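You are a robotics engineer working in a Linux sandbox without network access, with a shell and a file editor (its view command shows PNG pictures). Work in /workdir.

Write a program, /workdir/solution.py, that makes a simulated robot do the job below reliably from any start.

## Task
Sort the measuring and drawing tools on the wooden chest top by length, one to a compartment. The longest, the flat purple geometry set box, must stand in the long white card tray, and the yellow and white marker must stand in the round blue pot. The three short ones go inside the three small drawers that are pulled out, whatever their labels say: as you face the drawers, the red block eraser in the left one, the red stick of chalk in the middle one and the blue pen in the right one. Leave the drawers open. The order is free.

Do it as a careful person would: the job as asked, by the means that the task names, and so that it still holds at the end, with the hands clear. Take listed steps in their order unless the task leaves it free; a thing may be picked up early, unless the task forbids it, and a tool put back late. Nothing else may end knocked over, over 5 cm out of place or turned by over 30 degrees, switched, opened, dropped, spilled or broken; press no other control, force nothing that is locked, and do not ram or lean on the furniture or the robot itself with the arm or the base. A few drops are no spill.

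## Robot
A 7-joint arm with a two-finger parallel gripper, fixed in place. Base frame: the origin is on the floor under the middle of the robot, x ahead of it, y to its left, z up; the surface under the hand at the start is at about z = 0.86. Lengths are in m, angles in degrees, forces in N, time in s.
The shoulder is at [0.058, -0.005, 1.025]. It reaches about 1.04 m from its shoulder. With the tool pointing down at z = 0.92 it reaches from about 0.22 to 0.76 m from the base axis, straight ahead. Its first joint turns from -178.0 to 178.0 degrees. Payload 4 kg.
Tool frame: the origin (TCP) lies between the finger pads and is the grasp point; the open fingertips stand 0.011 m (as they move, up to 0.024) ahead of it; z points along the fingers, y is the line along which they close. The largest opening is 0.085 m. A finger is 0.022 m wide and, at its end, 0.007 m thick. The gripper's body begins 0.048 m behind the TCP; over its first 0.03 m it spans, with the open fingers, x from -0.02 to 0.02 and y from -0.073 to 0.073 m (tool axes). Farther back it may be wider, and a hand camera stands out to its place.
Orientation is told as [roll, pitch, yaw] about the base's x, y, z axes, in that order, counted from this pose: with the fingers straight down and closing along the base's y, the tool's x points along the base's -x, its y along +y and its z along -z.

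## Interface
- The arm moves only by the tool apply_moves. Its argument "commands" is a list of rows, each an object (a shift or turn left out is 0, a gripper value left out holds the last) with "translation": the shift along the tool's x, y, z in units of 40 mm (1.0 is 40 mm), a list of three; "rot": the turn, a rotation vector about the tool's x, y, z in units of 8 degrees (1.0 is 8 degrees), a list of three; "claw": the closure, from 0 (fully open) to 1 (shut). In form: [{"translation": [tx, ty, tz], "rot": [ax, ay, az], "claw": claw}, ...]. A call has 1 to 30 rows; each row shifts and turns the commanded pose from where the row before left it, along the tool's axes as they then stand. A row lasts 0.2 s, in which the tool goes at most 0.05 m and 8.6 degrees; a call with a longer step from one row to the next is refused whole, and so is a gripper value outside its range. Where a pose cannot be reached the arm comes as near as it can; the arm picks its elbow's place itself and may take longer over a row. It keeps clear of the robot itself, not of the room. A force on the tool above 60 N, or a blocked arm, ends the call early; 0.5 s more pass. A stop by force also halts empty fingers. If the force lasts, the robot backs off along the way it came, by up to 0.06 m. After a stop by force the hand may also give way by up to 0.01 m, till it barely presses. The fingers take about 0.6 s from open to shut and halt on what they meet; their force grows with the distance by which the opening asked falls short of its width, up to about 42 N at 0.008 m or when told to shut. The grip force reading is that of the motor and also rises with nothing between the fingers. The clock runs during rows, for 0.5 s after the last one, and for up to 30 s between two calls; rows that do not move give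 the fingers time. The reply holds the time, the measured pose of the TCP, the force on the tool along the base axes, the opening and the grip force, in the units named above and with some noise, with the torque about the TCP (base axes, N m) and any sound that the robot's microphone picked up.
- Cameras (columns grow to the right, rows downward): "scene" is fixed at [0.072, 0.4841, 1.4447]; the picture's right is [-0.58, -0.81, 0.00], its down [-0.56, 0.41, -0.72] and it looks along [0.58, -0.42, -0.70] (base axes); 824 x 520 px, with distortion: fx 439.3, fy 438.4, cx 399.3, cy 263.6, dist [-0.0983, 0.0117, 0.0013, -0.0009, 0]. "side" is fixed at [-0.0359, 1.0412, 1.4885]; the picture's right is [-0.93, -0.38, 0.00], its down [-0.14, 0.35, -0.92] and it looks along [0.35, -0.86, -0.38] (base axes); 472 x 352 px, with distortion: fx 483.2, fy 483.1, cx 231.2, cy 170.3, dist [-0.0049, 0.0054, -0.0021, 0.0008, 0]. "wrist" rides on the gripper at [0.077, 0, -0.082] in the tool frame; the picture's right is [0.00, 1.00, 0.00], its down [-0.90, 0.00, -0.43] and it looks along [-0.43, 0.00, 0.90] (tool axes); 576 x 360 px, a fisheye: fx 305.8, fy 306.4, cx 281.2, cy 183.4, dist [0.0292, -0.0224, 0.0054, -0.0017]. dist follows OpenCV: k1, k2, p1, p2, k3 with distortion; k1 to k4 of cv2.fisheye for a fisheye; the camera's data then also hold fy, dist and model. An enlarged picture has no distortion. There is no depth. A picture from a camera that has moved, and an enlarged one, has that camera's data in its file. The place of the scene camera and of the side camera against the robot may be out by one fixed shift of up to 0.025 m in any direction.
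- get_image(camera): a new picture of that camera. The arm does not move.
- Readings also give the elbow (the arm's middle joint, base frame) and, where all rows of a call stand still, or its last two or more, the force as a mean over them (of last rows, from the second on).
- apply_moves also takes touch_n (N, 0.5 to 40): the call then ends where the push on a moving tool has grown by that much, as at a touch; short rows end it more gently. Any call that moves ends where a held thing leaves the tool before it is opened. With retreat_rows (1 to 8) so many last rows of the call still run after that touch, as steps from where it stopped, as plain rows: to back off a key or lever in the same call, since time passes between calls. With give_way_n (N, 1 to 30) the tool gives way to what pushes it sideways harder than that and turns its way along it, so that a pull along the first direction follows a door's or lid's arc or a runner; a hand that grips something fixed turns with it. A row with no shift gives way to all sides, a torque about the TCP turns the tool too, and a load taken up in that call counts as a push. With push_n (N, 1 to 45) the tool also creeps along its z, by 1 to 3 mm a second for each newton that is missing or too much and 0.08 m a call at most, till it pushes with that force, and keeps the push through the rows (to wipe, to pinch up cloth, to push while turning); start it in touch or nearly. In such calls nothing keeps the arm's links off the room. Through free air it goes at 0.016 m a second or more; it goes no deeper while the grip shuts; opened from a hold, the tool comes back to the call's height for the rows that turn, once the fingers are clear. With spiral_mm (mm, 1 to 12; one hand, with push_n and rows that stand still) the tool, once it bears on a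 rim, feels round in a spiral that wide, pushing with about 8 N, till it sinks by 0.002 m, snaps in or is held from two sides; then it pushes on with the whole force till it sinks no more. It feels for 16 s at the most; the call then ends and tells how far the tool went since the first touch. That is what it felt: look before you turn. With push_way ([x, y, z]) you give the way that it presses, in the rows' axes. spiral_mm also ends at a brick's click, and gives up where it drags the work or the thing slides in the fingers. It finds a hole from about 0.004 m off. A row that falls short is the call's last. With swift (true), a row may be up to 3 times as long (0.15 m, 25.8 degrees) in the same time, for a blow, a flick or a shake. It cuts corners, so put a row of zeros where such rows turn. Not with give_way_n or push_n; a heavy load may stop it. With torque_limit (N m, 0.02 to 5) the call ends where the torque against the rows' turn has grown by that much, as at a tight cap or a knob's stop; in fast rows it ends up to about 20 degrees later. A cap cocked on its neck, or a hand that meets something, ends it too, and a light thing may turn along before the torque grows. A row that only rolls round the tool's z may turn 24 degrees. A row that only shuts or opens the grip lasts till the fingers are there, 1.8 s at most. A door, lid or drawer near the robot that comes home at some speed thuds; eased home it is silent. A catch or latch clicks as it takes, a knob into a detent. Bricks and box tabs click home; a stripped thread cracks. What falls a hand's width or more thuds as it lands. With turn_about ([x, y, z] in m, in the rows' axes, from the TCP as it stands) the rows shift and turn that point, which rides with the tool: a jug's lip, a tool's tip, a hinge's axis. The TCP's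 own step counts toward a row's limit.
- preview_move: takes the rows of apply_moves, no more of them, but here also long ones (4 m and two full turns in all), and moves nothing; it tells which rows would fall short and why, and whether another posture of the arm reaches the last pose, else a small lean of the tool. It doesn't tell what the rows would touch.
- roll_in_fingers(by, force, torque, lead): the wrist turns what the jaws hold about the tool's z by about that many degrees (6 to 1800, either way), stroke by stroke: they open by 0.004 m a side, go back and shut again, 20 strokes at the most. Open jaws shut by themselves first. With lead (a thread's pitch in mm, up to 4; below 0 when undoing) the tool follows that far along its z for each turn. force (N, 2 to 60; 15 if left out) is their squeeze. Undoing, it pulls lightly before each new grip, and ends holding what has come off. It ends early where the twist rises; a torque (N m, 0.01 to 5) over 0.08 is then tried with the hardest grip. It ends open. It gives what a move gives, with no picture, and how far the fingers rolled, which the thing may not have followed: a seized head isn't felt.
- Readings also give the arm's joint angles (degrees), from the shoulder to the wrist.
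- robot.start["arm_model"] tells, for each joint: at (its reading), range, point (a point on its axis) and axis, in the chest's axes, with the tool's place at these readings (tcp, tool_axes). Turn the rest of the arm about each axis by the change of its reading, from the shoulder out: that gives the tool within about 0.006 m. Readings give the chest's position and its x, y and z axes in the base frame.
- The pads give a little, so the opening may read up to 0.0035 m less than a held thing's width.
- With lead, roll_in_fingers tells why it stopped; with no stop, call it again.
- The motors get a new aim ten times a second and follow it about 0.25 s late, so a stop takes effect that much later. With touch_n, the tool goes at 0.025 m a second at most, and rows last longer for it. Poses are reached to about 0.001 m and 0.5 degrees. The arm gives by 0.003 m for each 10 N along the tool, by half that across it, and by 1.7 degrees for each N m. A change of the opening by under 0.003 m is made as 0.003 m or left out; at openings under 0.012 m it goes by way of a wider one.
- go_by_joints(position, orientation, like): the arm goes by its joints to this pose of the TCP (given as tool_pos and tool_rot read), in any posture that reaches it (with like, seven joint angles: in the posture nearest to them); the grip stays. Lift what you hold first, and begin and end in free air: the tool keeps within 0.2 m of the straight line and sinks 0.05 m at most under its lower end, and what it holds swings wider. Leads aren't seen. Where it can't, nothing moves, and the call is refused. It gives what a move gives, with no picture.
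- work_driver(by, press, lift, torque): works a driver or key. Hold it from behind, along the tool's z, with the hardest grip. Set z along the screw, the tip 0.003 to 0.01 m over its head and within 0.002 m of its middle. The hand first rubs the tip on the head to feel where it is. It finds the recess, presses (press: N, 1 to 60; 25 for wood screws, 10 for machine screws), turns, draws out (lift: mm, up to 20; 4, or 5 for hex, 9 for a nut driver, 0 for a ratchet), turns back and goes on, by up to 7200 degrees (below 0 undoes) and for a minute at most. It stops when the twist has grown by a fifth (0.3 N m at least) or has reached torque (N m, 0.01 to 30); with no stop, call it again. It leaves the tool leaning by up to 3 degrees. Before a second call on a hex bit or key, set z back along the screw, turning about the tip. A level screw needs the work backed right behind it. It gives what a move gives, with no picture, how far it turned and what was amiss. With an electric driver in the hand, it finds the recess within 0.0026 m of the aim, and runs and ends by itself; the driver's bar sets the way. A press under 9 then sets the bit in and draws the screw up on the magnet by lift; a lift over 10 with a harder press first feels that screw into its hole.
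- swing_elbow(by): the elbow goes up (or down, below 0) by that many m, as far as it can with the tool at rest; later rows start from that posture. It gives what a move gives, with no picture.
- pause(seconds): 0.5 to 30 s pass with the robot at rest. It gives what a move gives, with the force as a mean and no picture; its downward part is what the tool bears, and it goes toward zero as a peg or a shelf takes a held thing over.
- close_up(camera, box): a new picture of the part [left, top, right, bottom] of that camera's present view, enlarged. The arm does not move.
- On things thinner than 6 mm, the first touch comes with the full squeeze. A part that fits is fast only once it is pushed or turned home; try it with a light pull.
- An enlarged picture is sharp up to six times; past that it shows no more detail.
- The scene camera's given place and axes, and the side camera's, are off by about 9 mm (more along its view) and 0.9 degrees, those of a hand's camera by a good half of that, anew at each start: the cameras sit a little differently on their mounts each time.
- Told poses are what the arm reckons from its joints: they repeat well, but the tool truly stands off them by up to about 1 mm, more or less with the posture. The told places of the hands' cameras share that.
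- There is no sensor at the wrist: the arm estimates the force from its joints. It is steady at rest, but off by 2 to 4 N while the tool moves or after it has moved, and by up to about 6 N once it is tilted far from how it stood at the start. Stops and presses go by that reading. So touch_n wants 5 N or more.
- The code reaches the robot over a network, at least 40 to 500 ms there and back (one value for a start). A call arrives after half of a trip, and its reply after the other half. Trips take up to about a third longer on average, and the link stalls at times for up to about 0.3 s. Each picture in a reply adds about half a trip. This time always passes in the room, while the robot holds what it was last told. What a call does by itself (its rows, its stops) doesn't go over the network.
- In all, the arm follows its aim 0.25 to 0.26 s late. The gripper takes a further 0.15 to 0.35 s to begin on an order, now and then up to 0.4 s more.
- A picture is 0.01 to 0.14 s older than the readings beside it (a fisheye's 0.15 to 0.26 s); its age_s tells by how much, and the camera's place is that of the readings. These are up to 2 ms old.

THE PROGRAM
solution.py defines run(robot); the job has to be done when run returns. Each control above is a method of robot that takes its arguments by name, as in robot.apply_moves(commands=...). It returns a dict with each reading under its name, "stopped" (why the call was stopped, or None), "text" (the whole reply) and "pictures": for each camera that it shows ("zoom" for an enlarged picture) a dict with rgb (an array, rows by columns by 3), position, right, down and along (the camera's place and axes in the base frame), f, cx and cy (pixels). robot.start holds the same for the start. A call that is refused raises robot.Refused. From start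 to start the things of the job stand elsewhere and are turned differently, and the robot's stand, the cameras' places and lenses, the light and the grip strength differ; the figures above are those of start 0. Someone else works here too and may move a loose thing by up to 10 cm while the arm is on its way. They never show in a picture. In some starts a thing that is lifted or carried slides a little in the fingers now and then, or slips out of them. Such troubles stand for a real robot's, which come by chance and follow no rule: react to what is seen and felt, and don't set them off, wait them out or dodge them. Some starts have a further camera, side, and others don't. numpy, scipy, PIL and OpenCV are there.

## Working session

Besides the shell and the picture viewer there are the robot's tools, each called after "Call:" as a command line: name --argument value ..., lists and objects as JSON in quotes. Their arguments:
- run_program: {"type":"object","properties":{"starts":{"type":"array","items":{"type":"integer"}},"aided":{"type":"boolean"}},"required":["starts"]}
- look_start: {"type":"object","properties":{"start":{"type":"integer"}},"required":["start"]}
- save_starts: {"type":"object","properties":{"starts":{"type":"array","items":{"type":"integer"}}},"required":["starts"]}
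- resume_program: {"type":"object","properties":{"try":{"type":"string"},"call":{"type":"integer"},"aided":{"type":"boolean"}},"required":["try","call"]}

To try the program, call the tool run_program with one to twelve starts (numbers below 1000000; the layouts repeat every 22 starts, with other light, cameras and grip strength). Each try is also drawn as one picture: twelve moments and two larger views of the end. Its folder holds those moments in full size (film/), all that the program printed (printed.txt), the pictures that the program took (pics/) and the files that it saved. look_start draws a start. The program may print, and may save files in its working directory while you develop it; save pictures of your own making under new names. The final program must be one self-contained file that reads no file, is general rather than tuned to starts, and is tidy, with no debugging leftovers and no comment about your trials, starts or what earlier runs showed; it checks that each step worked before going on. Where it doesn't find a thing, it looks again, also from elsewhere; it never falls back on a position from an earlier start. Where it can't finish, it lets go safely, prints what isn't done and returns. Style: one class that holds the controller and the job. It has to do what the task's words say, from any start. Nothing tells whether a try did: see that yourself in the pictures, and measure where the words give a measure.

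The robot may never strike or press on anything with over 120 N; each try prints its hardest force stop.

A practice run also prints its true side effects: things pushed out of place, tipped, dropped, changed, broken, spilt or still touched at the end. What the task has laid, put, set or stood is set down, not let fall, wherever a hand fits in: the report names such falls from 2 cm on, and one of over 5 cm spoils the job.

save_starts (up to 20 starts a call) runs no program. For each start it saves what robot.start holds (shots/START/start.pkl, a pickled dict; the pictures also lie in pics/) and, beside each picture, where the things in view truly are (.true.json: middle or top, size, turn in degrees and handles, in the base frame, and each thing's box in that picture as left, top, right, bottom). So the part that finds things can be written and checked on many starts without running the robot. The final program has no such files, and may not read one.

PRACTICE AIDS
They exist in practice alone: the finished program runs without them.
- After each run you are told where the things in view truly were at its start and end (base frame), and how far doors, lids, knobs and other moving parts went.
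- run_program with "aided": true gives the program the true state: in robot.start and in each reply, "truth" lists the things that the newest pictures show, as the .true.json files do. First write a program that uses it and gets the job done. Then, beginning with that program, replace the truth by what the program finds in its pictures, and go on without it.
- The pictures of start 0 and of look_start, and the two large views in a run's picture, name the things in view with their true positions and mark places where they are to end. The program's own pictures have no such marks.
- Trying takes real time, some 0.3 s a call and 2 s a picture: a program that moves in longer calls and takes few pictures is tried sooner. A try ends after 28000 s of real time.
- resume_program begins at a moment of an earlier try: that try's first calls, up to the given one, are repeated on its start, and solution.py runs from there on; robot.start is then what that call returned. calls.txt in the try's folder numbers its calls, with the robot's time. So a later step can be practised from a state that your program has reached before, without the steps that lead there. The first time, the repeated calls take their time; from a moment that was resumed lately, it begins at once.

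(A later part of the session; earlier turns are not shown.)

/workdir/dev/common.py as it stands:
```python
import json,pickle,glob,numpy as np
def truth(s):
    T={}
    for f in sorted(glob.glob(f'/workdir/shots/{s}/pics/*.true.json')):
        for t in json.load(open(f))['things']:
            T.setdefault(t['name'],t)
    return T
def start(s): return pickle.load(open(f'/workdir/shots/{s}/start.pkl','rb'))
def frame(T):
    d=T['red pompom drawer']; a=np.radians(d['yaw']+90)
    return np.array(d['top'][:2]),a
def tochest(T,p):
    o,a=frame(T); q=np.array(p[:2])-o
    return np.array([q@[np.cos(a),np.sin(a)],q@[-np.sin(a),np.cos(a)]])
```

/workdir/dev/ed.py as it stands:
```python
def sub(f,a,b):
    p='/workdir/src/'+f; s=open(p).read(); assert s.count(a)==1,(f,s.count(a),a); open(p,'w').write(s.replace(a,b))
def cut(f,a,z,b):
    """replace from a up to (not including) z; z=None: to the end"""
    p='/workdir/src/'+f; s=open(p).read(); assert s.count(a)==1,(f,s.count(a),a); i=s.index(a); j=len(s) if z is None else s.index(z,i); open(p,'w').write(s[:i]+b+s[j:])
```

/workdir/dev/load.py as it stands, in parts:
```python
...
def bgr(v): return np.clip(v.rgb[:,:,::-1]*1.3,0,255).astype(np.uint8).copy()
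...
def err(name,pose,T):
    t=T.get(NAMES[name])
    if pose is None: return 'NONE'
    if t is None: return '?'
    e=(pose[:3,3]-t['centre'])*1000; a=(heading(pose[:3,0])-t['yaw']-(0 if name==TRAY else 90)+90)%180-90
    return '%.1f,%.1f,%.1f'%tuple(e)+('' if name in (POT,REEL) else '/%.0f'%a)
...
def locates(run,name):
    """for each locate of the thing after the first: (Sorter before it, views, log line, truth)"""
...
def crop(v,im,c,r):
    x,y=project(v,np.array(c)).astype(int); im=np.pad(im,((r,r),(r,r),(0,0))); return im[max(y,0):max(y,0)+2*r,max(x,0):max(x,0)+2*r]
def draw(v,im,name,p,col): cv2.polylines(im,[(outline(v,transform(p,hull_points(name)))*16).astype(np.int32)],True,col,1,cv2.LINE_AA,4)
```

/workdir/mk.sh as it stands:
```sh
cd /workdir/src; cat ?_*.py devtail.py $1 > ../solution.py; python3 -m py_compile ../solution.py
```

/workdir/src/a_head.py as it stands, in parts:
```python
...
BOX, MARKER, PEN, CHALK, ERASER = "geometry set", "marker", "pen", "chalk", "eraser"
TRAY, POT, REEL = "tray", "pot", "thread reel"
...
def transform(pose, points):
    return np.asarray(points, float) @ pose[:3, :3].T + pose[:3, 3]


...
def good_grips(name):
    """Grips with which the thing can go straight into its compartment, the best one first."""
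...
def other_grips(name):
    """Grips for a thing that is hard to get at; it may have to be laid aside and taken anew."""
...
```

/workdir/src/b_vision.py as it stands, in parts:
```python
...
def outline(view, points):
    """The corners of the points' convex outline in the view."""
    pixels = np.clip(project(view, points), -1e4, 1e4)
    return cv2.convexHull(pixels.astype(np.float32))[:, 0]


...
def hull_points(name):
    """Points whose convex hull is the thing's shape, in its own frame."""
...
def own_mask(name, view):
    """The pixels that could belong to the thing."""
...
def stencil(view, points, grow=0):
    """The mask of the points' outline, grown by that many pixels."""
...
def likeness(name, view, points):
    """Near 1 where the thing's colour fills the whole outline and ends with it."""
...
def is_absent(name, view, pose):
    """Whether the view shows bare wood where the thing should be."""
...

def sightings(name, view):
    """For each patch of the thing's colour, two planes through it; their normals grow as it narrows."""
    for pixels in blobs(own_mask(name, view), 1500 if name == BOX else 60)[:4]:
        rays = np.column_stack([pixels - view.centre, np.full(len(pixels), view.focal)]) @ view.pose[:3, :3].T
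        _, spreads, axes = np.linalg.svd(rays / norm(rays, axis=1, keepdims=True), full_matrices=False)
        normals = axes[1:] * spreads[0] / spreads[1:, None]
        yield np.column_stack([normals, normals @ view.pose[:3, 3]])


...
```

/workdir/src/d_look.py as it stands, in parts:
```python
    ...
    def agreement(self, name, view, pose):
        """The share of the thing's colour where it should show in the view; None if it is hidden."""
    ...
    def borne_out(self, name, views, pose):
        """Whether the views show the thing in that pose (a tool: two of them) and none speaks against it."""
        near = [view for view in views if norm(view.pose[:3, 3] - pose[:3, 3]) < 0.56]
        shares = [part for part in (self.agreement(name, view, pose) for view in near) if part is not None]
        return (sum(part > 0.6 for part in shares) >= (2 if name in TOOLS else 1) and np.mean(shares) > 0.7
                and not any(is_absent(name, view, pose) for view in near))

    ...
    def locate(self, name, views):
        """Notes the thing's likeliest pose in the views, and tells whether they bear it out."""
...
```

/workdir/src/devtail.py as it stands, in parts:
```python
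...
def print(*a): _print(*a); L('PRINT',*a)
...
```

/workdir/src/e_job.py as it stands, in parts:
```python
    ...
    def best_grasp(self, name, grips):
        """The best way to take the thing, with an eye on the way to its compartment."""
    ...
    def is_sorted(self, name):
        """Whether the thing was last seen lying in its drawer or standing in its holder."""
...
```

```bash
cd /workdir/dev; cat > /tmp/b8.py <<'EOF'
import sys; sys.path.insert(0,'/workdir/dev')
from load import *
rows=[]
for S,V,l,T in locates('016_start8',BOX):
    t=T['geometry set']; print(l, t['centre'],t.get('yaw'),t.get('tilt'))
    last=(S,V,T)
S,V,T=last
print(S.locate(BOX,V)); p=S.things[BOX]; print(p)
ims=[]
for v in V:
    im=bgr(v); draw(v,im,BOX,p,(0,255,0)); draw(v,im,TRAY,S.things[TRAY],(0,255,255)); ims.append(crop(v,im,p[:3,3],220))
    print(likeness(BOX,v,transform(p,hull_points(BOX))), S.agreement(BOX,v,p))
cv2.imwrite('/workdir/viz/m.jpg',np.hstack(ims))
EOF
python3 /tmp/b8.py
```

```text
@ locate geometry set 5 True [-291. -367.   12.] rise 0 err [-0.6  0.3  0.5]  [0.622, -0.014, 0.872] 45.0 90
@ locate geometry set 2 True [-331. -368.   12.] rise 0 err [-0.5  0.3  0.5]  [0.594, -0.043, 0.872] 45.0 90
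@ locate geometry set 2 True [-329. -401.   12.] rise 0 err [ 0.1 -1.3  0.5]  [0.618, -0.063, 0.872] 40.0 90
@ locate geometry set 1 False [-111. -410.  206.] rise 84 err [-18.2  70.2 123.7]  [0.797, 0.013, 0.942] 39.0 90
@ locate geometry set 2 True [-158. -402.  100.] rise 90 err [-56.9  42.5  18. ] sorted [0.797, 0.013, 0.942] 39.0 90
True
[[-0.      0.1487  0.9889  0.7401]
 [-0.     -0.9889  0.1487  0.0555]
 [ 1.      0.      0.      0.96  ]
 [ 0.      0.      0.      1.    ]]
0.6289847072476505 1.0
0.3100208123110466 0.8888888888888888
```

View /workdir/viz/m.jpg

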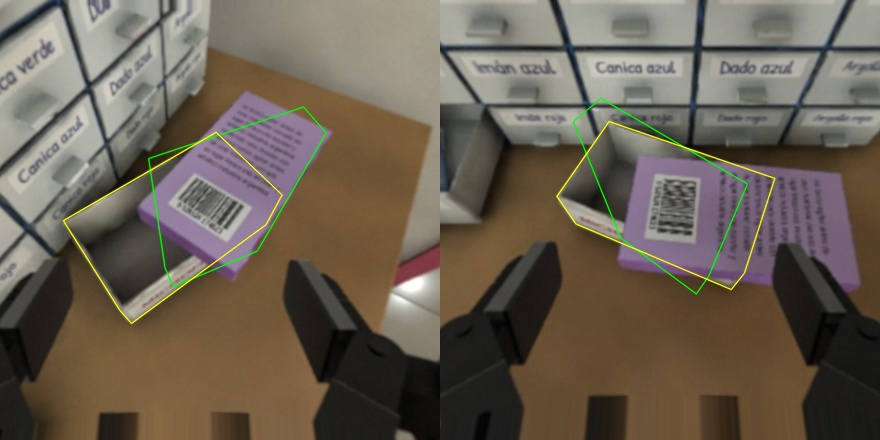

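```bash
cd /workdir/dev; python3 - <<'EOF'
from ed import *
sub('b_vision.py','''def sightings(name, view):''','''def spills(name, view, pose):
    """Whether the patch of the thing's colour reaches well beyond its outline."""
    points, own = transform(pose, hull_points(name)), own_mask(name, view) & view.valid
    patch = ndimage.binary_propagation(stencil(view, points) & own, mask=own)
    return (patch & ~stencil(view, points, 5)).sum() > max(200, 0.04 * patch.sum())


def sightings(name, view):''')
sub('d_look.py','''                and not any(is_absent(name, view, pose) for view in near))''','''                and not any(is_absent(name, view, pose) or name == BOX and spills(name, view, pose) for view in near))''')
EOF
python3 /tmp/b8.py; cat > /tmp/ball.py <<'EOF'
import sys; sys.path.insert(0,'/workdir/dev')
from load import *
import time
for run in sys.argv[1:]:
  for S,V,l,T in locates(run,BOX):
    t=T['geometry set']; t0=time.time(); r=S.locate(BOX,V); p=S.things.get(BOX)
    sp=[]
    for v in V:
        if p is None: break
        points, own = transform(p, hull_points(BOX)), own_mask(BOX, v) & v.valid
        patch = ndimage.binary_propagation(stencil(v, points) & own, mask=own)
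        sp.append('%d/%d'%((patch & ~stencil(v, points, 5)).sum(),patch.sum()))
    print(run,l.split()[4:6],r,err(BOX,p,T),S.is_sorted(BOX),sp,'%.0fs'%(time.time()-t0))
EOF
python3 /tmp/ball.py 016_start8 016_start1 016_start3 016_start6 016_start11 015_start16 015_start4 014_start2
```

```text
@ locate geometry set 5 True [-291. -367.   12.] rise 0 err [-0.6  0.3  0.5]  [0.622, -0.014, 0.872] 45.0 90
@ locate geometry set 2 True [-331. -368.   12.] rise 0 err [-0.5  0.3  0.5]  [0.594, -0.043, 0.872] 45.0 90
@ locate geometry set 2 True [-329. -401.   12.] rise 0 err [ 0.1 -1.3  0.5]  [0.618, -0.063, 0.872] 40.0 90
@ locate geometry set 1 False [-111. -410.  206.] rise 84 err [-18.2  70.2 123.7]  [0.797, 0.013, 0.942] 39.0 90
@ locate geometry set 2 True [-158. -402.  100.] rise 90 err [-56.9  42.5  18. ] sorted [0.797, 0.013, 0.942] 39.0 90
True
[[ 0.6247  0.7809  0.0033  0.7959]
 [-0.7809  0.6247 -0.0036  0.0145]
 [-0.0049 -0.0004  1.      0.9421]
 [ 0.      0.      0.      1.    ]]
0.9924893283622414 1.0
0.9168449301855237 1.0
016_start8 ['5', 'True'] True -0.7,0.5,0.5/-0 False ['0/0', '0/4439', '0/13379', '0/14774', '0/13280'] 1s
016_start8 ['2', 'True'] True -0.5,0.3,0.5/0 False ['0/21261', '0/20944'] 0s
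016_start8 ['2', 'True'] True 0.1,-1.3,0.5/0 False ['0/15049', '0/13840'] 0s
016_start8 ['1', 'False'] False -18.2,70.2,123.7/62 False ['13786/18573'] 0s
016_start8 ['2', 'True'] True -1.1,1.5,0.1/-0 False ['0/18573', '0/20883'] 1s
016_start1 ['5', 'True'] True 0.1,-1.9,0.5/-1 False ['0/0', '0/4740', '0/13249', '0/14740', '0/11333'] 1s
016_start1 ['2', 'True'] True -0.6,-0.6,0.5/0 False ['0/21252', '0/21050'] 0s
016_start1 ['2', 'False'] False 305.8,433.8,1160.8/48 False ['0/0', '0/0'] 0s
016_start1 ['3', 'False'] False 305.8,433.8,1160.8/48 False ['0/0', '0/0', '0/0'] 0s
016_start1 ['4', 'False'] False 305.8,433.8,1160.8/48 False ['0/0', '0/0', '0/0', '0/0'] 0s
016_start1 ['5', 'False'] False NONE False [] 0s
016_start1 ['5', 'False'] False NONE False [] 0s
016_start1 ['5', 'False'] False NONE False [] 0s
016_start1 ['5', 'False'] False NONE False [] 0s
016_start1 ['5', 'False'] False NONE False [] 0s
016_start1 ['5', 'False'] False NONE False [] 0s
016_start3 ['5', 'True'] True -0.5,-3.4,0.5/-0 False ['0/0', '0/4146', '0/12974', '0/13018', '0/11553'] 1s
016_start3 ['2', 'True'] True -0.6,0.9,0.5/0 False ['0/21352', '0/21559'] 0s
016_start3 ['2', 'True'] True -0.1,0.9,0.5/0 False ['0/17889', '0/12977'] 0s
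016_start3 ['1', 'False'] False -10.4,-0.2,0.5/-11 False ['964/20991'] 0s
016_start3 ['2', 'True'] True -0.1,0.6,0.5/0 False ['0/20991', '0/21592'] 0s
016_start3 ['2', 'True'] True 0.9,1.4,-4.0/-29 True ['268/19608', '0/9168'] 0s
016_start6 ['5', 'True'] True 0.4,0.9,0.5/-0 False ['0/0', '0/4487', '0/14095', '0/15286', '0/14494'] 1s
016_start6 ['2', 'True'] True 0.1,1.1,0.5/-0 False ['0/21385', '0/21358'] 0s
016_start6 ['1', 'False'] False -30.6,51.7,162.3/-16 False ['12182/13778'] 0s
016_start6 ['2', 'True'] True 0.9,2.3,0.5/-0 False ['0/13778', '0/13846'] 0s
016_start6 ['2', 'True'] True -0.4,1.9,0.5/0 False ['0/20996', '0/21363'] 0s
016_start6 ['1', 'False'] False 9.3,-5.9,88.6/68 False ['1415/12867'] 0s
016_start6 ['2', 'True'] True 1.4,3.8,-4.0/-1 True ['36/12867', '1/19413'] 0s
016_start11 ['5', 'True'] True -0.2,-1.3,0.5/-0 False ['0/0', '0/4273', '0/13848', '0/14788', '0/11416'] 1s
016_start11 ['1', 'False'] False -0.1,-1.2,0.5/-0 False ['0/19962'] 0s
016_start11 ['2', 'True'] True 0.1,-1.1,0.5/-0 False ['0/19962', '0/19495'] 0s
016_start11 ['2', 'True'] True 0.3,-0.2,0.5/-0 False ['0/21073', '0/21161'] 0s
016_start11 ['2', 'True'] True -0.1,-0.9,0.5/-0 False ['0/11539', '0/12575'] 0s
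016_start11 ['2', 'True'] True 0.5,-0.7,0.5/0 False ['0/21446', '0/20327'] 0s
016_start11 ['1', 'False'] False -63.4,80.0,175.4/-8 False ['7636/12064'] 0s
016_start11 ['2', 'True'] True 0.1,-0.4,0.5/-0 False ['0/12064', '0/10936'] 0s
016_start11 ['1', 'False'] False 0.3,-13.2,0.5/23 False ['3020/20962'] 0s
016_start11 ['2', 'True'] True -0.2,-0.9,0.5/-1 False ['0/20962', '0/21393'] 0s
016_start11 ['1', 'False'] False -35.8,32.7,122.1/4 False ['4507/13327'] 0s
016_start11 ['2', 'True'] True 0.0,-0.6,0.5/-0 False ['0/13327', '0/14252'] 0s
016_start11 ['1', 'False'] False -6.6,-2.2,0.5/2 False ['225/20518'] 0s
016_start11 ['2', 'True'] True 0.4,-0.6,0.5/-0 False ['0/20518', '0/20614'] 0s
016_start11 ['1', 'False'] False 0.5,-1.2,-0.2/-62 False ['0/9421'] 0s
016_start11 ['2', 'True'] True 2.0,0.6,-4.0/-30 True ['0/9421', '0/18808'] 0s
015_start16 ['5', 'True'] True 0.0,-1.5,0.5/-0 False ['0/0', '0/1738', '0/17345', '0/16237', '0/15574'] 1s
015_start16 ['2', 'True'] True -0.1,-0.4,0.5/-0 False ['0/21063', '0/20626'] 0s
015_start16 ['2', 'True'] True 0.7,-0.6,0.5/-0 False ['0/18104', '0/17074'] 0s
015_start16 ['1', 'False'] False -1.2,-2.4,0.5/-0 False ['0/20805'] 0s
015_start16 ['2', 'True'] True 0.4,-0.9,0.5/-0 False ['0/20805', '0/20794'] 0s
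015_start16 ['1', 'False'] False -8.6,55.7,136.0/4 False ['10134/14205'] 0s
015_start16 ['2', 'True'] True -0.6,-1.3,0.5/-1 False ['0/14205', '0/14551'] 0s
015_start16 ['1', 'False'] False -0.6,-1.3,0.5/-1 False ['0/19417'] 0s
015_start16 ['2', 'True'] True -0.9,-1.3,0.5/-0 False ['0/19417', '0/19361'] 0s
015_start16 ['1', 'False'] False -0.9,-1.3,0.5/-0 False ['0/19446'] 0s
015_start16 ['2', 'True'] True -1.0,-1.1,0.5/-1 False ['0/19446', '0/19364'] 0s
015_start16 ['1', 'False'] False -1.0,-1.1,0.5/-1 False ['0/19403'] 0s
015_start16 ['2', 'True'] True -0.9,-1.5,0.5/-1 False ['0/19403', '0/19385'] 0s
015_start16 ['1', 'False'] False -0.9,-1.5,0.5/-1 False ['0/19366'] 0s
015_start16 ['2', 'True'] True -1.0,-1.6,0.5/-0 False ['0/19366', '0/19367'] 0s
015_start16 ['1', 'False'] False -1.0,-1.6,0.5/-0 False ['0/19363'] 0s
015_start16 ['2', 'True'] True -1.0,-1.0,0.5/-0 False ['0/19363', '0/19272'] 0s
015_start16 ['1', 'False'] False -1.0,-1.0,0.5/-0 False ['0/19368'] 0s
015_start16 ['2', 'True'] True -0.8,-1.2,0.5/-0 False ['0/19368', '0/19419'] 0s
015_start16 ['1', 'False'] False -0.8,-1.2,0.5/-0 False ['0/19420'] 0s
015_start16 ['2', 'True'] True -0.9,-1.5,0.5/-1 False ['0/19420', '0/19382'] 0s
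015_start16 ['1', 'False'] False -0.9,-1.5,0.5/-1 False ['0/19388'] 0s
015_start16 ['2', 'True'] True -1.4,-1.2,0.5/-1 False ['0/19388', '0/19348'] 0s
015_start16 ['1', 'False'] False -1.4,-1.2,0.5/-1 False ['0/19350'] 0s
015_start16 ['2', 'True'] True -1.0,-1.6,0.5/-1 False ['0/19350', '0/19279'] 0s
015_start16 ['1', 'False'] False -1.0,-1.6,0.5/-1 False ['0/19391'] 0s
015_start16 ['2', 'True'] True -0.5,-1.5,0.5/-0 False ['0/19391', '0/19405'] 0s
015_start16 ['1', 'False'] False -0.5,-1.5,0.5/-0 False ['0/19435'] 0s
015_start16 ['2', 'True'] True -1.1,-1.5,0.5/-0 False ['0/19435', '0/19382'] 0s
015_start16 ['1', 'False'] False -1.1,-1.5,0.5/-0 False ['0/19363'] 0s
015_start16 ['2', 'True'] True -0.7,-1.4,0.5/-1 False ['0/19363', '0/19321'] 0s
015_start16 ['1', 'False'] False -0.7,-1.4,0.5/-1 False ['0/19391'] 0s
015_start16 ['2', 'True'] True -0.9,-1.5,0.5/-1 False ['0/19391', '0/19374'] 0s
015_start16 ['1', 'False'] False -0.9,-1.5,0.5/-1 False ['0/19442'] 0s
015_start16 ['2', 'True'] True -1.0,-1.3,0.5/-1 False ['0/19442', '0/19304'] 0s
015_start16 ['1', 'False'] False -1.0,-1.3,0.5/-1 False ['0/19417'] 0s
015_start16 ['2', 'True'] True -0.8,-1.4,0.5/-1 False ['0/19417', '0/19403'] 0s
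015_start16 ['1', 'False'] False -0.8,-1.4,0.5/-1 False ['0/19396'] 0s
015_start16 ['2', 'True'] True -1.2,-1.1,0.5/-0 False ['0/19396', '0/19345'] 0s
015_start16 ['1', 'False'] False -1.2,-1.1,0.5/-0 False ['0/19365'] 0s
015_start16 ['2', 'True'] True -0.9,-1.6,0.5/-0 False ['0/19365', '0/19371'] 0s
015_start16 ['1', 'False'] False -0.9,-1.6,0.5/-0 False ['0/19443'] 0s
015_start16 ['2', 'True'] True -1.1,-1.4,0.5/-1 False ['0/19443', '0/19431'] 0s
015_start4 ['5', 'True'] True 1.0,1.8,0.5/-0 False ['0/0', '0/4341', '0/12123', '0/9124', '0/11773'] 1s
015_start4 ['2', 'True'] True 0.6,0.7,0.5/0 False ['0/23580', '0/23253'] 0s
015_start4 ['1', 'False'] False -0.5,0.8,-0.7/-90 False ['0/12610'] 0s
015_start4 ['2', 'True'] True 1.8,2.5,-4.0/-1 True ['37/12610', '3/22282'] 0s
014_start2 ['5', 'True'] True 0.8,-0.4,0.5/0 False ['0/0', '0/4673', '0/15149', '0/15165', '0/15510'] 1s
014_start2 ['2', 'True'] True -0.3,-0.4,0.5/-0 False ['0/21505', '0/21379'] 0s
014_start2 ['1', 'False'] False -1.0,-1.0,-0.3/73 False ['0/19700'] 0s
014_start2 ['2', 'True'] True 1.3,-0.6,-4.0/1 True ['0/19700', '3/9952'] 0s
```

```bash
cd /workdir/dev; cat >> /tmp/b8.py <<'EOF'
import time; t=time.time()
pl=S.best_grasp(BOX,good_grips(BOX)); print(pl and pl.cost, time.time()-t)
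pl=pl or S.best_grasp(BOX,good_grips(BOX)+other_grips(BOX)); print(pl and (pl.cost,pl.in_hand), time.time()-t)
EOF
python3 /tmp/b8.py | tail -7; sh /workdir/mk.sh
```

```text
0.9924893283622414 1.0
0.9168449301855237 1.0
0.39624624244617246 0.8795382976531982
(np.float64(0.39624624244617246), array([[ 1.   ,  0.   ,  0.   , -0.04 ],
       [ 0.   ,  0.   ,  1.   , -0.   ],
       [-0.   , -1.   ,  0.   ,  0.047],
       [ 0.   ,  0.   ,  0.   ,  1.   ]])) 0.8795647621154785
```

Call:
run_program --starts '[40,41,42,49,51,56,57,61]' --aided true

```text
start 40: the program ran to its end; ended at 742 s after 305 calls; force stops 0; side effects: none; picture: runs/017_start40/film.png
truly, at the start (base frame, m): geometry set middle [0.587, -0.049, 0.872], turned 45.0 degrees; display tray middle [0.648, 0.101, 0.895], turned -49.0 degrees; red chalk middle [0.472, 0.214, 0.865], turned 130.0 degrees; red pompom drawer top [0.508, 0.392, 0.871], turned -45.0 degrees; red eraser middle [0.35, 0.335, 0.865], turned 19.0 degrees; red eraser drawer top [0.42, 0.48, 0.871], turned -45.0 degrees; marker middle [0.223, 0.343, 0.866], turned -141.0 degrees; blue pen pot middle [0.057, 0.45, 0.91], turned 101.0 degrees; blue pen middle [0.37, 0.197, 0.864], turned 115.0 degrees; red chalk drawer top [0.597, 0.304, 0.871], turned -45.0 degrees; red chalk drawer middle [0.581, 0.288, 0.888], slid to 0.12 (shut 0.0, open 0.12); red pompom drawer middle [0.493, 0.376, 0.888], slid to 0.12 (shut 0.0, open 0.12); pink chalk drawer middle [0.666, 0.373, 1.188], slid to 0.0 (shut 0.0, open 0.12); yellow chalk drawer middle [0.666, 0.373, 1.113], slid to 0.0 (shut 0.0, open 0.12); white chalk drawer middle [0.666, 0.373, 1.263], slid to 0.0 (shut 0.0, open 0.12); green chalk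 drawer middle [0.666, 0.373, 1.038], slid to 0.0 (shut 0.0, open 0.12)
truly, at the end (base frame, m): geometry set middle [0.65, 0.098, 0.964], turned -37.0 degrees; display tray middle [0.648, 0.1, 0.895], turned -49.0 degrees; red chalk middle [0.492, 0.37, 0.876], turned 136.0 degrees; red pompom drawer top [0.508, 0.392, 0.871], turned -45.0 degrees; red eraser middle [0.401, 0.46, 0.877], turned -45.0 degrees; red eraser drawer top [0.42, 0.48, 0.871], turned -45.0 degrees; marker middle [0.035, 0.452, 0.939], turned 109.0 degrees; blue pen pot middle [0.057, 0.45, 0.91], turned 101.0 degrees; blue pen middle [0.586, 0.302, 0.876], turned -17.0 degrees; red chalk drawer top [0.597, 0.304, 0.871], turned -45.0 degrees; pink eraser drawer middle [0.489, 0.549, 1.188], slid to 0.0 (shut 0.0, open 0.12); white eraser drawer middle [0.489, 0.549, 1.263], slid to 0.0 (shut 0.0, open 0.12); yellow eraser drawer middle [0.489, 0.549, 1.113], slid to 0.0 (shut 0.0, open 0.12); pink pompom drawer middle [0.577, 0.461, 1.188], slid to 0.0 (shut 0.0, open 0.12); white pompom drawer middle [0.577, 0.461, 1.263], slid to 0.0 (shut 0.0, open 0.12); black eraser drawer middle [0.489, 0.549, 1.338], slid to 0.0 (shut 0.0, open 0.12)
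truly, parts that move: red chalk drawer slides from 0 (shut) to 120 (open) mm: 120 at the start, 120 to 120 on the way, 120 at the end; red pompom drawer slides from 0 (shut) to 120 (open) mm: 120 at the start, 119.9 to 120 on the way, 119.9 at the end; pink chalk drawer slides from 0 (shut) to 120 (open) mm: 0 at the start, 0 to 0 on the way, 0 at the end; yellow chalk drawer slides from 0 (shut) to 120 (open) mm: 0 at the start, 0 to 0 on the way, 0 at the end; white chalk drawer slides from 0 (shut) to 120 (open) mm: 0 at the start, 0 to 0 on the way, 0 at the end; green chalk drawer slides from 0 (shut) to 120 (open) mm: 0 at the start, 0 to 0 on the way, 0 at the end; yellow magnet drawer slides from 0 (shut) to 120 (open) mm: 0 at the start, 0 to 0 on the way, 0 at the end; pink magnet drawer slides from 0 (shut) to 120 (open) mm: 0 at the start, 0 to 0 on the way, 0 at the end
Trying again: the marker slipped out of the fingers.
Skipping a look: there is no clear way to look there.
Trying again: the marker slipped out of the fingers.
Skipping a look: there is no clear way to look there.
Skipping a look: there is no clear route for the arm.

start 41: the program ran to its end; ended at 725 s after 269 calls; force stops 0; side effects: none; picture: runs/017_start41/film.png
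truly, at the start (base frame, m): geometry set middle [0.622, -0.014, 0.872], turned 45.0 degrees; display tray middle [0.766, 0.11, 0.895], turned -43.0 degrees; red chalk middle [0.49, 0.221, 0.865], turned -60.0 degrees; red pompom drawer top [0.544, 0.427, 0.871], turned -45.0 degrees; red eraser middle [0.387, 0.371, 0.865], turned -51.0 degrees; red eraser drawer top [0.456, 0.516, 0.871], turned -45.0 degrees; marker middle [0.103, 0.461, 0.866], turned 26.0 degrees; blue pen pot middle [0.284, 0.504, 0.91], turned 133.0 degrees; blue pen middle [0.357, 0.231, 0.864], turned 128.0 degrees; red chalk drawer top [0.632, 0.339, 0.871], turned -45.0 degrees; pink pompom drawer middle [0.613, 0.496, 1.188], slid to 0.0 (shut 0.0, open 0.12); yellow pompom drawer middle [0.613, 0.496, 1.113], slid to 0.0 (shut 0.0, open 0.12); red pompom drawer middle [0.528, 0.411, 0.888], slid to 0.12 (shut 0.0, open 0.12); pink eraser drawer middle [0.525, 0.585, 1.188], slid to 0.0 (shut 0.0, open 0.12); yellow eraser drawer middle [0.525, 0.585, 1.113], slid to 0.0 (shut 0.0, open 0.12); red eraser drawer middle [0.44, 0.5, 0.888], slid to 0.12 (shut 0.0, open 0.12)
truly, at the end (base frame, m): geometry set middle [0.768, 0.107, 0.964], turned -31.0 degrees; display tray middle [0.766, 0.11, 0.895], turned -43.0 degrees; red chalk middle [0.525, 0.407, 0.876], turned -45.0 degrees; red pompom drawer top [0.544, 0.427, 0.871], turned -45.0 degrees; red eraser middle [0.43, 0.49, 0.877], turned -45.0 degrees; red eraser drawer top [0.456, 0.516, 0.871], turned -45.0 degrees; marker middle [0.284, 0.525, 0.937], turned -178.0 degrees; blue pen pot middle [0.283, 0.504, 0.91], turned 133.0 degrees; blue pen middle [0.621, 0.34, 0.876], turned -21.0 degrees; red chalk drawer top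 [0.632, 0.339, 0.871], turned -45.0 degrees; pink eraser drawer middle [0.525, 0.585, 1.188], slid to 0.0 (shut 0.0, open 0.12); white eraser drawer middle [0.525, 0.585, 1.263], slid to 0.0 (shut 0.0, open 0.12); pink pompom drawer middle [0.613, 0.496, 1.188], slid to 0.0 (shut 0.0, open 0.12); yellow eraser drawer middle [0.525, 0.585, 1.113], slid to 0.0 (shut 0.0, open 0.12); white pompom drawer middle [0.613, 0.496, 1.263], slid to 0.0 (shut 0.0, open 0.12); yellow pompom drawer middle [0.613, 0.496, 1.113], slid to 0.0 (shut 0.0, open 0.12)
truly, parts that move: pink pompom drawer slides from 0 (shut) to 120 (open) mm: 0 at the start, 0 to 0 on the way, 0 at the end; yellow pompom drawer slides from 0 (shut) to 120 (open) mm: 0 at the start, 0 to 0 on the way, 0 at the end; red pompom drawer slides from 0 (shut) to 120 (open) mm: 120 at the start, 120 to 120 on the way, 120 at the end; pink eraser drawer slides from 0 (shut) to 120 (open) mm: 0 at the start, 0 to 0 on the way, 0 at the end; yellow eraser drawer slides from 0 (shut) to 120 (open) mm: 0 at the start, 0 to 0 on the way, 0 at the end; red eraser drawer slides from 0 (shut) to 120 (open) mm: 120 at the start, 120 to 120 on the way, 120 at the end; white pompom drawer slides from 0 (shut) to 120 (open) mm: 0 at the start, 0 to 0 on the way, 0 at the end; pink chalk drawer slides from 0 (shut) to 120 (open) mm: 0 at the start, 0 to 0 on the way, 0 at the end
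Trying again: the eraser is not where it was.
Trying again: the eraser is not where it was.
Skipping a look: there is no clear way to look there.

start 42: the program ran to its end; ended at 729 s after 274 calls; force stops 0; side effects: none; picture: runs/017_start42/film.png
truly, at the start (base frame, m): geometry set middle [0.552, -0.085, 0.872], turned 45.0 degrees; display tray middle [0.669, 0.043, 0.895], turned 173.0 degrees; red chalk middle [0.453, 0.185, 0.865], turned 70.0 degrees; red pompom drawer top [0.473, 0.357, 0.871], turned -45.0 degrees; red eraser middle [0.385, 0.237, 0.865], turned -50.0 degrees; red eraser drawer top [0.385, 0.445, 0.871], turned -45.0 degrees; marker middle [0.201, 0.361, 0.866], turned -1.0 degrees; blue pen pot middle [0.015, 0.426, 0.91], turned -91.0 degrees; blue pen middle [0.366, 0.172, 0.864], turned -136.0 degrees; red chalk drawer top [0.561, 0.268, 0.871], turned -45.0 degrees; pink eraser drawer middle [0.454, 0.514, 1.188], slid to 0.0 (shut 0.0, open 0.12); yellow eraser drawer middle [0.454, 0.514, 1.113], slid to 0.0 (shut 0.0, open 0.12); pink peg drawer middle [0.365, 0.602, 1.188], slid to 0.0 (shut 0.0, open 0.12); yellow peg drawer middle [0.365, 0.602, 1.113], slid to 0.0 (shut 0.0, open 0.12); red eraser drawer middle [0.369, 0.429, 0.888], slid to 0.12 (shut 0.0, open 0.12); white eraser drawer middle [0.454, 0.514, 1.263], slid to 0.0 (shut 0.0, open 0.12)
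truly, at the end (base frame, m): geometry set middle [0.671, 0.042, 0.964], turned -31.0 degrees; display tray middle [0.669, 0.043, 0.895], turned 173.0 degrees; red chalk middle [0.459, 0.341, 0.876], turned 134.0 degrees; red pompom drawer top [0.473, 0.357, 0.871], turned -45.0 degrees; red eraser middle [0.359, 0.419, 0.877], turned -45.0 degrees; red eraser drawer top [0.385, 0.445, 0.871], turned -45.0 degrees; marker middle [-0.009, 0.426, 0.938], turned 46.0 degrees; blue pen pot middle [0.015, 0.426, 0.91], turned -91.0 degrees; blue pen middle [0.555, 0.277, 0.876], turned -20.0 degrees; red chalk drawer top [0.561, 0.268, 0.871], turned -45.0 degrees; pink eraser drawer middle [0.454, 0.514, 1.188], slid to 0.0 (shut 0.0, open 0.12); white eraser drawer middle [0.454, 0.514, 1.263], slid to 0.0 (shut 0.0, open 0.12); pink pompom drawer middle [0.542, 0.426, 1.188], slid to 0.0 (shut 0.0, open 0.12); yellow eraser drawer middle [0.454, 0.514, 1.113], slid to 0.0 (shut 0.0, open 0.12); white pompom drawer middle [0.542, 0.426, 1.263], slid to 0.0 (shut 0.0, open 0.12); yellow pompom drawer middle [0.542, 0.426, 1.113], slid to 0.0 (shut 0.0, open 0.12)
truly, parts that move: pink eraser drawer slides from 0 (shut) to 120 (open) mm: 0 at the start, 0 to 0 on the way, 0 at the end; yellow eraser drawer slides from 0 (shut) to 120 (open) mm: 0 at the start, 0 to 0 on the way, 0 at the end; pink peg drawer slides from 0 (shut) to 120 (open) mm: 0 at the start, 0 to 0 on the way, 0 at the end; yellow peg drawer slides from 0 (shut) to 120 (open) mm: 0 at the start, 0 to 0 on the way, 0 at the end; red eraser drawer slides from 0 (shut) to 120 (open) mm: 120 at the start, 119.8 to 120 on the way, 119.8 at the end; white eraser drawer slides from 0 (shut) to 120 (open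) mm: 0 at the start, 0 to 0 on the way, 0 at the end; pink pompom drawer slides from 0 (shut) to 120 (open) mm: 0 at the start, 0 to 0 on the way, 0 at the end; yellow pompom drawer slides from 0 (shut) to 120 (open) mm: 0 at the start, 0 to 0 on the way, 0 at the end
Trying again: the eraser is not where it was.
Trying again: the pen slipped out of the fingers.
Skipping a look: there is no clear way to look there.
Skipping a look: there is no clear route for the arm.

start 49: the program ran to its end; ended at 609 s after 267 calls; force stops 0; side effects: none; picture: runs/017_start49/film.png
truly, at the start (base frame, m): geometry set middle [0.587, -0.049, 0.872], turned 45.0 degrees; display tray middle [0.699, 0.108, 0.895], turned -50.0 degrees; red chalk middle [0.448, 0.178, 0.865], turned 44.0 degrees; red pompom drawer top [0.508, 0.392, 0.871], turned -45.0 degrees; red eraser middle [0.329, 0.343, 0.865], turned 32.0 degrees; red eraser drawer top [0.42, 0.48, 0.871], turned -45.0 degrees; marker middle [0.206, 0.385, 0.866], turned 31.0 degrees; blue pen pot middle [0.165, 0.56, 0.91], turned -52.0 degrees; blue pen middle [0.313, 0.245, 0.864], turned 28.0 degrees; red chalk drawer top [0.597, 0.304, 0.871], turned -45.0 degrees
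truly, at the end (base frame, m): geometry set middle [0.699, 0.108, 0.964], turned -26.0 degrees; display tray middle [0.699, 0.108, 0.895], turned -50.0 degrees; red chalk middle [0.487, 0.375, 0.876], turned 135.0 degrees; red pompom drawer top [0.508, 0.392, 0.871], turned -45.0 degrees; red eraser middle [0.394, 0.455, 0.877], turned 135.0 degrees; red eraser drawer top [0.42, 0.48, 0.871], turned -45.0 degrees; marker middle [0.163, 0.581, 0.938], turned 135.0 degrees; blue pen pot middle [0.165, 0.56, 0.91], turned -52.0 degrees; blue pen middle [0.585, 0.306, 0.876], turned -24.0 degrees; red chalk drawer top [0.597, 0.304, 0.871], turned -45.0 degrees; pink eraser drawer middle [0.489, 0.549, 1.188], slid to 0.0 (shut 0.0, open 0.12); white eraser drawer middle [0.489, 0.549, 1.263], slid to 0.0 (shut 0.0, open 0.12); pink pompom drawer middle [0.577, 0.461, 1.188], slid to 0.0 (shut 0.0, open 0.12); yellow eraser drawer middle [0.489, 0.549, 1.113], slid to 0.0 (shut 0.0, open 0.12); white pompom drawer middle [0.577, 0.461, 1.263], slid to 0.0 (shut 0.0, open 0.12); yellow pompom drawer middle [0.577, 0.461, 1.113], slid to 0.0 (shut 0.0, open 0.12)
truly, parts that move: red chalk drawer slides from 0 (shut) to 120 (open) mm: 120 at the start, 119.9 to 120 on the way, 119.9 at the end; pink magnet drawer slides from 0 (shut) to 120 (open) mm: 0 at the start, 0 to 0 on the way, 0 at the end; yellow magnet drawer slides from 0 (shut) to 120 (open) mm: 0 at the start, 0 to 0 on the way, 0 at the end; pink chalk drawer slides from 0 (shut) to 120 (open) mm: 0 at the start, 0 to 0 on the way, 0 at the end; yellow chalk drawer slides from 0 (shut) to 120 (open) mm: 0 at the start, 0 to 0 on the way, 0 at the end; white magnet drawer slides from 0 (shut) to 120 (open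) mm: 0 at the start, 0 to 0 on the way, 0 at the end; green magnet drawer slides from 0 (shut) to 120 (open) mm: 0 at the start, 0 to 0 on the way, 0 at the end; green chalk drawer slides from 0 (shut) to 120 (open) mm: 0 at the start, 0 to 0 on the way, 0 at the end
Trying again: the pen slipped out of the fingers.
Trying again: the pen slipped out of the fingers.
Skipping a look: there is no clear way to look there.

start 51: the program ran to its end; ended at 619 s after 244 calls; force stops 0; side effects: none; picture: runs/017_start51/film.png
truly, at the start (base frame, m): geometry set middle [0.587, -0.049, 0.872], turned 45.0 degrees; display tray middle [0.656, 0.137, 0.895], turned -45.0 degrees; red chalk middle [0.437, 0.16, 0.865], turned -11.0 degrees; red pompom drawer top [0.508, 0.392, 0.871], turned -45.0 degrees; red eraser middle [0.358, 0.277, 0.865], turned -28.0 degrees; red eraser drawer top [0.42, 0.48, 0.871], turned -45.0 degrees; marker middle [0.174, 0.533, 0.866], turned -33.0 degrees; blue pen pot middle [0.283, 0.509, 0.91], turned 19.0 degrees; blue pen middle [0.361, 0.149, 0.864], turned 46.0 degrees; red chalk drawer top [0.597, 0.304, 0.871], turned -45.0 degrees; green thread reel middle [0.106, 0.601, 0.878], turned -45.0 degrees; pink peg drawer middle [0.401, 0.638, 1.188], slid to 0.0 (shut 0.0, open 0.12); yellow peg drawer middle [0.401, 0.638, 1.113], slid to 0.0 (shut 0.0, open 0.12); red eraser drawer middle [0.404, 0.465, 0.888], slid to 0.12 (shut 0.0, open 0.12); pink bell drawer middle [0.312, 0.726, 1.188], slid to 0.0 (shut 0.0, open 0.12); yellow bell drawer middle [0.312, 0.726, 1.113], slid to 0.0 (shut 0.0, open 0.12)
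truly, at the end (base frame, m): geometry set middle [0.656, 0.138, 0.964], turned -33.0 degrees; display tray middle [0.656, 0.136, 0.895], turned -45.0 degrees; red chalk middle [0.49, 0.372, 0.876], turned -45.0 degrees; red pompom drawer top [0.508, 0.392, 0.871], turned -45.0 degrees; red eraser middle [0.397, 0.455, 0.877], turned -45.0 degrees; red eraser drawer top [0.42, 0.48, 0.871], turned -45.0 degrees; marker middle [0.273, 0.528, 0.938], turned 165.0 degrees; blue pen pot middle [0.283, 0.509, 0.91], turned 19.0 degrees; blue pen middle [0.588, 0.304, 0.876], turned -21.0 degrees; red chalk drawer top [0.597, 0.304, 0.871], turned -45.0 degrees; pink eraser drawer middle [0.489, 0.549, 1.188], slid to 0.0 (shut 0.0, open 0.12); white eraser drawer middle [0.489, 0.549, 1.263], slid to 0.0 (shut 0.0, open 0.12); yellow eraser drawer middle [0.489, 0.549, 1.113], slid to 0.0 (shut 0.0, open 0.12); pink pompom drawer middle [0.577, 0.461, 1.188], slid to 0.0 (shut 0.0, open 0.12); white pompom drawer middle [0.577, 0.461, 1.263], slid to 0.0 (shut 0.0, open 0.12); yellow pompom drawer middle [0.577, 0.461, 1.113], slid to 0.0 (shut 0.0, open 0.12)
truly, parts that move: pink peg drawer slides from 0 (shut) to 120 (open) mm: 0 at the start, 0 to 0 on the way, 0 at the end; yellow peg drawer slides from 0 (shut) to 120 (open) mm: 0 at the start, 0 to 0 on the way, 0 at the end; red eraser drawer slides from 0 (shut) to 120 (open) mm: 120 at the start, 119.9 to 120 on the way, 119.9 at the end; pink bell drawer slides from 0 (shut) to 120 (open) mm: 0 at the start, 0 to 0 on the way, 0 at the end; yellow bell drawer slides from 0 (shut) to 120 (open) mm: 0 at the start, 0 to 0 on the way, 0 at the end; yellow pompom drawer slides from 0 (shut) to 120 (open) mm: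 0 at the start, 0 to 0 on the way, 0 at the end; pink pompom drawer slides from 0 (shut) to 120 (open) mm: 0 at the start, 0 to 0 on the way, 0 at the end; red pompom drawer slides from 0 (shut) to 120 (open) mm: 120 at the start, 120 to 120 on the way, 120 at the end
Trying again: the marker slipped out of the fingers.
Skipping a look: there is no clear way to look there.

start 56: the program ran to its end; ended at 663 s after 283 calls; force stops 0; side effects: none; picture: runs/017_start56/film.png
truly, at the start (base frame, m): geometry set middle [0.587, 0.021, 0.872], turned 45.0 degrees; display tray middle [0.665, 0.163, 0.895], turned 118.0 degrees; red chalk middle [0.453, 0.236, 0.865], turned -81.0 degrees; red pompom drawer top [0.508, 0.463, 0.871], turned -45.0 degrees; red eraser middle [0.342, 0.388, 0.865], turned 3.0 degrees; red eraser drawer top [0.42, 0.551, 0.871], turned -45.0 degrees; marker middle [0.073, 0.498, 0.866], turned -97.0 degrees; blue pen pot middle [0.178, 0.56, 0.91], turned -56.0 degrees; blue pen middle [0.371, 0.206, 0.864], turned 33.0 degrees; red chalk drawer top [0.597, 0.374, 0.871], turned -45.0 degrees; pink pompom drawer middle [0.577, 0.532, 1.188], slid to 0.0 (shut 0.0, open 0.12); pink chalk drawer middle [0.666, 0.443, 1.188], slid to 0.0 (shut 0.0, open 0.12); yellow pompom drawer middle [0.577, 0.532, 1.113], slid to 0.0 (shut 0.0, open 0.12); yellow chalk drawer middle [0.666, 0.443, 1.113], slid to 0.0 (shut 0.0, open 0.12); white pompom drawer middle [0.577, 0.532, 1.263], slid to 0.0 (shut 0.0, open 0.12); white chalk drawer middle [0.666, 0.443, 1.263], slid to 0.0 (shut 0.0, open 0.12)
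truly, at the end (base frame, m): geometry set middle [0.667, 0.161, 0.964], turned -39.0 degrees; display tray middle [0.666, 0.162, 0.895], turned 118.0 degrees; red chalk middle [0.488, 0.443, 0.876], turned -45.0 degrees; red pompom drawer top [0.508, 0.463, 0.871], turned -45.0 degrees; red eraser middle [0.393, 0.524, 0.877], turned 135.0 degrees; red eraser drawer top [0.42, 0.551, 0.871], turned -45.0 degrees; marker middle [0.163, 0.576, 0.938], turned -124.0 degrees; blue pen pot middle [0.178, 0.56, 0.91], turned -56.0 degrees; blue pen middle [0.585, 0.376, 0.876], turned -21.0 degrees; red chalk drawer top [0.597, 0.375, 0.871], turned -45.0 degrees; pink pompom drawer middle [0.577, 0.532, 1.188], slid to 0.0 (shut 0.0, open 0.12); white pompom drawer middle [0.577, 0.532, 1.263], slid to 0.0 (shut 0.0, open 0.12); pink eraser drawer middle [0.489, 0.62, 1.188], slid to 0.0 (shut 0.0, open 0.12); yellow pompom drawer middle [0.577, 0.532, 1.113], slid to 0.0 (shut 0.0, open 0.12); white eraser drawer middle [0.489, 0.62, 1.263], slid to 0.0 (shut 0.0, open 0.12); yellow eraser drawer middle [0.489, 0.62, 1.113], slid to 0.0 (shut 0.0, open 0.12)
truly, parts that move: pink pompom drawer slides from 0 (shut) to 120 (open) mm: 0 at the start, 0 to 0 on the way, 0 at the end; pink chalk drawer slides from 0 (shut) to 120 (open) mm: 0 at the start, 0 to 0 on the way, 0 at the end; yellow pompom drawer slides from 0 (shut) to 120 (open) mm: 0 at the start, 0 to 0 on the way, 0 at the end; yellow chalk drawer slides from 0 (shut) to 120 (open) mm: 0 at the start, 0 to 0 on the way, 0 at the end; white pompom drawer slides from 0 (shut) to 120 (open) mm: 0 at the start, 0 to 0 on the way, 0 at the end; white chalk drawer slides from 0 (shut) to 120 (open) mm: 0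 at the start, 0 to 0 on the way, 0 at the end; pink magnet drawer slides from 0 (shut) to 120 (open) mm: 0 at the start, 0 to 0 on the way, 0 at the end; yellow magnet drawer slides from 0 (shut) to 120 (open) mm: 0 at the start, 0 to 0 on the way, 0 at the end
Skipping a look: there is no clear way to look there.
Skipping a look: there is no clear route for the arm.
Trying again: the eraser slipped out of the fingers.
Trying again: the marker is not where it was.
Skipping a look: there is no clear way to look there.
Skipping a look: there is no clear route for the arm.
Skipping a look: there is no clear way to look there.

start 57: the program ran to its end; ended at 584 s after 243 calls; force stops 0; side effects: none; picture: runs/017_start57/film.png
truly, at the start (base frame, m): geometry set middle [0.552, -0.014, 0.872], turned 45.0 degrees; display tray middle [0.648, 0.128, 0.895], turned 118.0 degrees; red chalk middle [0.393, 0.224, 0.865], turned 50.0 degrees; red pompom drawer top [0.473, 0.427, 0.871], turned -45.0 degrees; red eraser middle [0.317, 0.317, 0.865], turned -68.0 degrees; red eraser drawer top [0.385, 0.516, 0.871], turned -45.0 degrees; marker middle [0.14, 0.454, 0.866], turned 30.0 degrees; blue pen pot middle [0.187, 0.568, 0.91], turned -40.0 degrees; blue pen middle [0.281, 0.209, 0.864], turned 25.0 degrees; red chalk drawer top [0.561, 0.339, 0.871], turned -45.0 degrees; red chalk drawer middle [0.546, 0.323, 0.888], slid to 0.12 (shut 0.0, open 0.12); pink magnet drawer middle [0.719, 0.32, 1.188], slid to 0.0 (shut 0.0, open 0.12); yellow magnet drawer middle [0.719, 0.32, 1.113], slid to 0.0 (shut 0.0, open 0.12); pink chalk drawer middle [0.63, 0.408, 1.188], slid to 0.0 (shut 0.0, open 0.12); yellow chalk drawer middle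 [0.63, 0.408, 1.113], slid to 0.0 (shut 0.0, open 0.12); red pompom drawer middle [0.457, 0.412, 0.888], slid to 0.12 (shut 0.0, open 0.12)
truly, at the end (base frame, m): geometry set middle [0.641, 0.145, 0.964], turned 93.0 degrees; display tray middle [0.648, 0.128, 0.895], turned 118.0 degrees; red chalk middle [0.452, 0.409, 0.876], turned 134.0 degrees; red pompom drawer top [0.473, 0.428, 0.871], turned -45.0 degrees; red eraser middle [0.361, 0.491, 0.877], turned -45.0 degrees; red eraser drawer top [0.385, 0.516, 0.871], turned -45.0 degrees; marker middle [0.191, 0.589, 0.938], turned 162.0 degrees; blue pen pot middle [0.187, 0.568, 0.91], turned -40.0 degrees; blue pen middle [0.571, 0.329, 0.876], turned 111.0 degrees; red chalk drawer top [0.562, 0.339, 0.871], turned -45.0 degrees; pink pompom drawer middle [0.542, 0.496, 1.188], slid to 0.0 (shut 0.0, open 0.12); white pompom drawer middle [0.542, 0.496, 1.263], slid to 0.0 (shut 0.0, open 0.12); pink eraser drawer middle [0.454, 0.585, 1.188], slid to 0.0 (shut 0.0, open 0.12); yellow pompom drawer middle [0.542, 0.496, 1.113], slid to 0.0 (shut 0.0, open 0.12); white eraser drawer middle [0.454, 0.585, 1.263], slid to 0.0 (shut 0.0, open 0.12); yellow eraser drawer middle [0.454, 0.585, 1.113], slid to 0.0 (shut 0.0, open 0.12)
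truly, parts that move: red chalk drawer slides from 0 (shut) to 120 (open) mm: 120 at the start, 119.8 to 120 on the way, 119.8 at the end; pink magnet drawer slides from 0 (shut) to 120 (open) mm: 0 at the start, 0 to 0 on the way, 0 at the end; yellow magnet drawer slides from 0 (shut) to 120 (open) mm: 0 at the start, 0 to 0 on the way, 0 at the end; pink chalk drawer slides from 0 (shut) to 120 (open) mm: 0 at the start, 0 to 0 on the way, 0 at the end; yellow chalk drawer slides from 0 (shut) to 120 (open) mm: 0 at the start, 0 to 0 on the way, 0 at the end; red pompom drawer slides from 0 (shut) to 120 (open) mm: 120 at the start, 119.8 to 120 on the way, 119.8 at the end; green magnet drawer slides from 0 (shut) to 120 (open) mm: 0 at the start, 0 to 0 on the way, 0 at the end; green chalk drawer slides from 0 (shut) to 120 (open) mm: 0 at the start, 0 to 0 on the way, 0 at the end
Trying again: the eraser is not where it was.
Trying again: the eraser is not where it was.
Skipping a look: there is no clear way to look there.

start 61: the program ran to its end; ended at 656 s after 277 calls; force stops 0; side effects: none; picture: runs/017_start61/film.png
truly, at the start (base frame, m): geometry set middle [0.622, -0.014, 0.872], turned 45.0 degrees; display tray middle [0.827, 0.019, 0.895], turned -29.0 degrees; red chalk middle [0.476, 0.292, 0.865], turned 50.0 degrees; red pompom drawer top [0.544, 0.427, 0.871], turned -45.0 degrees; red eraser middle [0.399, 0.337, 0.865], turned -169.0 degrees; red eraser drawer top [0.455, 0.516, 0.871], turned -45.0 degrees; marker middle [0.204, 0.332, 0.866], turned -134.0 degrees; blue pen pot middle [0.305, 0.499, 0.91], turned 7.0 degrees; blue pen middle [0.344, 0.217, 0.864], turned 65.0 degrees; red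 chalk drawer top [0.632, 0.339, 0.871], turned -45.0 degrees; pink pompom drawer middle [0.613, 0.496, 1.188], slid to 0.0 (shut 0.0, open 0.12); yellow pompom drawer middle [0.613, 0.496, 1.113], slid to 0.0 (shut 0.0, open 0.12); red pompom drawer middle [0.528, 0.412, 0.888], slid to 0.12 (shut 0.0, open 0.12); white pompom drawer middle [0.613, 0.496, 1.263], slid to 0.0 (shut 0.0, open 0.12); green pompom drawer middle [0.613, 0.496, 1.038], slid to 0.0 (shut 0.0, open 0.12); pink chalk drawer middle [0.701, 0.408, 1.188], slid to 0.0 (shut 0.0, open 0.12)
truly, at the end (base frame, m): geometry set middle [0.826, 0.02, 0.964], turned -29.0 degrees; display tray middle [0.827, 0.019, 0.895], turned -29.0 degrees; red chalk middle [0.522, 0.41, 0.876], turned 135.0 degrees; red pompom drawer top [0.544, 0.428, 0.871], turned -45.0 degrees; red eraser middle [0.436, 0.496, 0.877], turned -45.0 degrees; red eraser drawer top [0.455, 0.516, 0.871], turned -45.0 degrees; marker middle [0.303, 0.521, 0.937], turned 17.0 degrees; blue pen pot middle [0.305, 0.499, 0.91], turned 7.0 degrees; blue pen middle [0.622, 0.343, 0.876], turned -21.0 degrees; red chalk drawer top [0.632, 0.339, 0.871], turned -45.0 degrees; pink eraser drawer middle [0.524, 0.585, 1.188], slid to 0.0 (shut 0.0, open 0.12); white eraser drawer middle [0.524, 0.585, 1.263], slid to 0.0 (shut 0.0, open 0.12); pink pompom drawer middle [0.613, 0.496, 1.188], slid to 0.0 (shut 0.0, open 0.12); yellow eraser drawer middle [0.524, 0.585, 1.113], slid to 0.0 (shut 0.0, open 0.12); white pompom drawer middle [0.613, 0.496, 1.263], slid to 0.0 (shut 0.0, open 0.12); yellow pompom drawer middle [0.613, 0.496, 1.113], slid to 0.0 (shut 0.0, open 0.12)
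truly, parts that move: pink pompom drawer slides from 0 (shut) to 120 (open) mm: 0 at the start, 0 to 0 on the way, 0 at the end; yellow pompom drawer slides from 0 (shut) to 120 (open) mm: 0 at the start, 0 to 0 on the way, 0 at the end; red pompom drawer slides from 0 (shut) to 120 (open) mm: 120 at the start, 119.9 to 120 on the way, 119.9 at the end; white pompom drawer slides from 0 (shut) to 120 (open) mm: 0 at the start, 0 to 0 on the way, 0 at the end; green pompom drawer slides from 0 (shut) to 120 (open) mm: 0 at the start, 0 to 0 on the way, 0 at the end; pink chalk drawer slides from 0 (shut) to 120 (open) mm: 0 at the start, 0 to 0 on the way, 0 at the end; yellow chalk drawer slides from 0 (shut) to 120 (open) mm: 0 at the start, 0 to 0 on the way, 0 at the end; red chalk drawer slides from 0 (shut) to 120 (open) mm: 120 at the start, 119.7 to 120 on the way, 119.7 at the end
Trying again: the chalk is not where it was.
Trying again: the tray is not where it was.
Skipping a look: there is no clear way to look there.
Trying again: the tray is not where it was.
Skipping a look: there is no clear way to look there.
Skipping a look: there is no clear way to look there.
```

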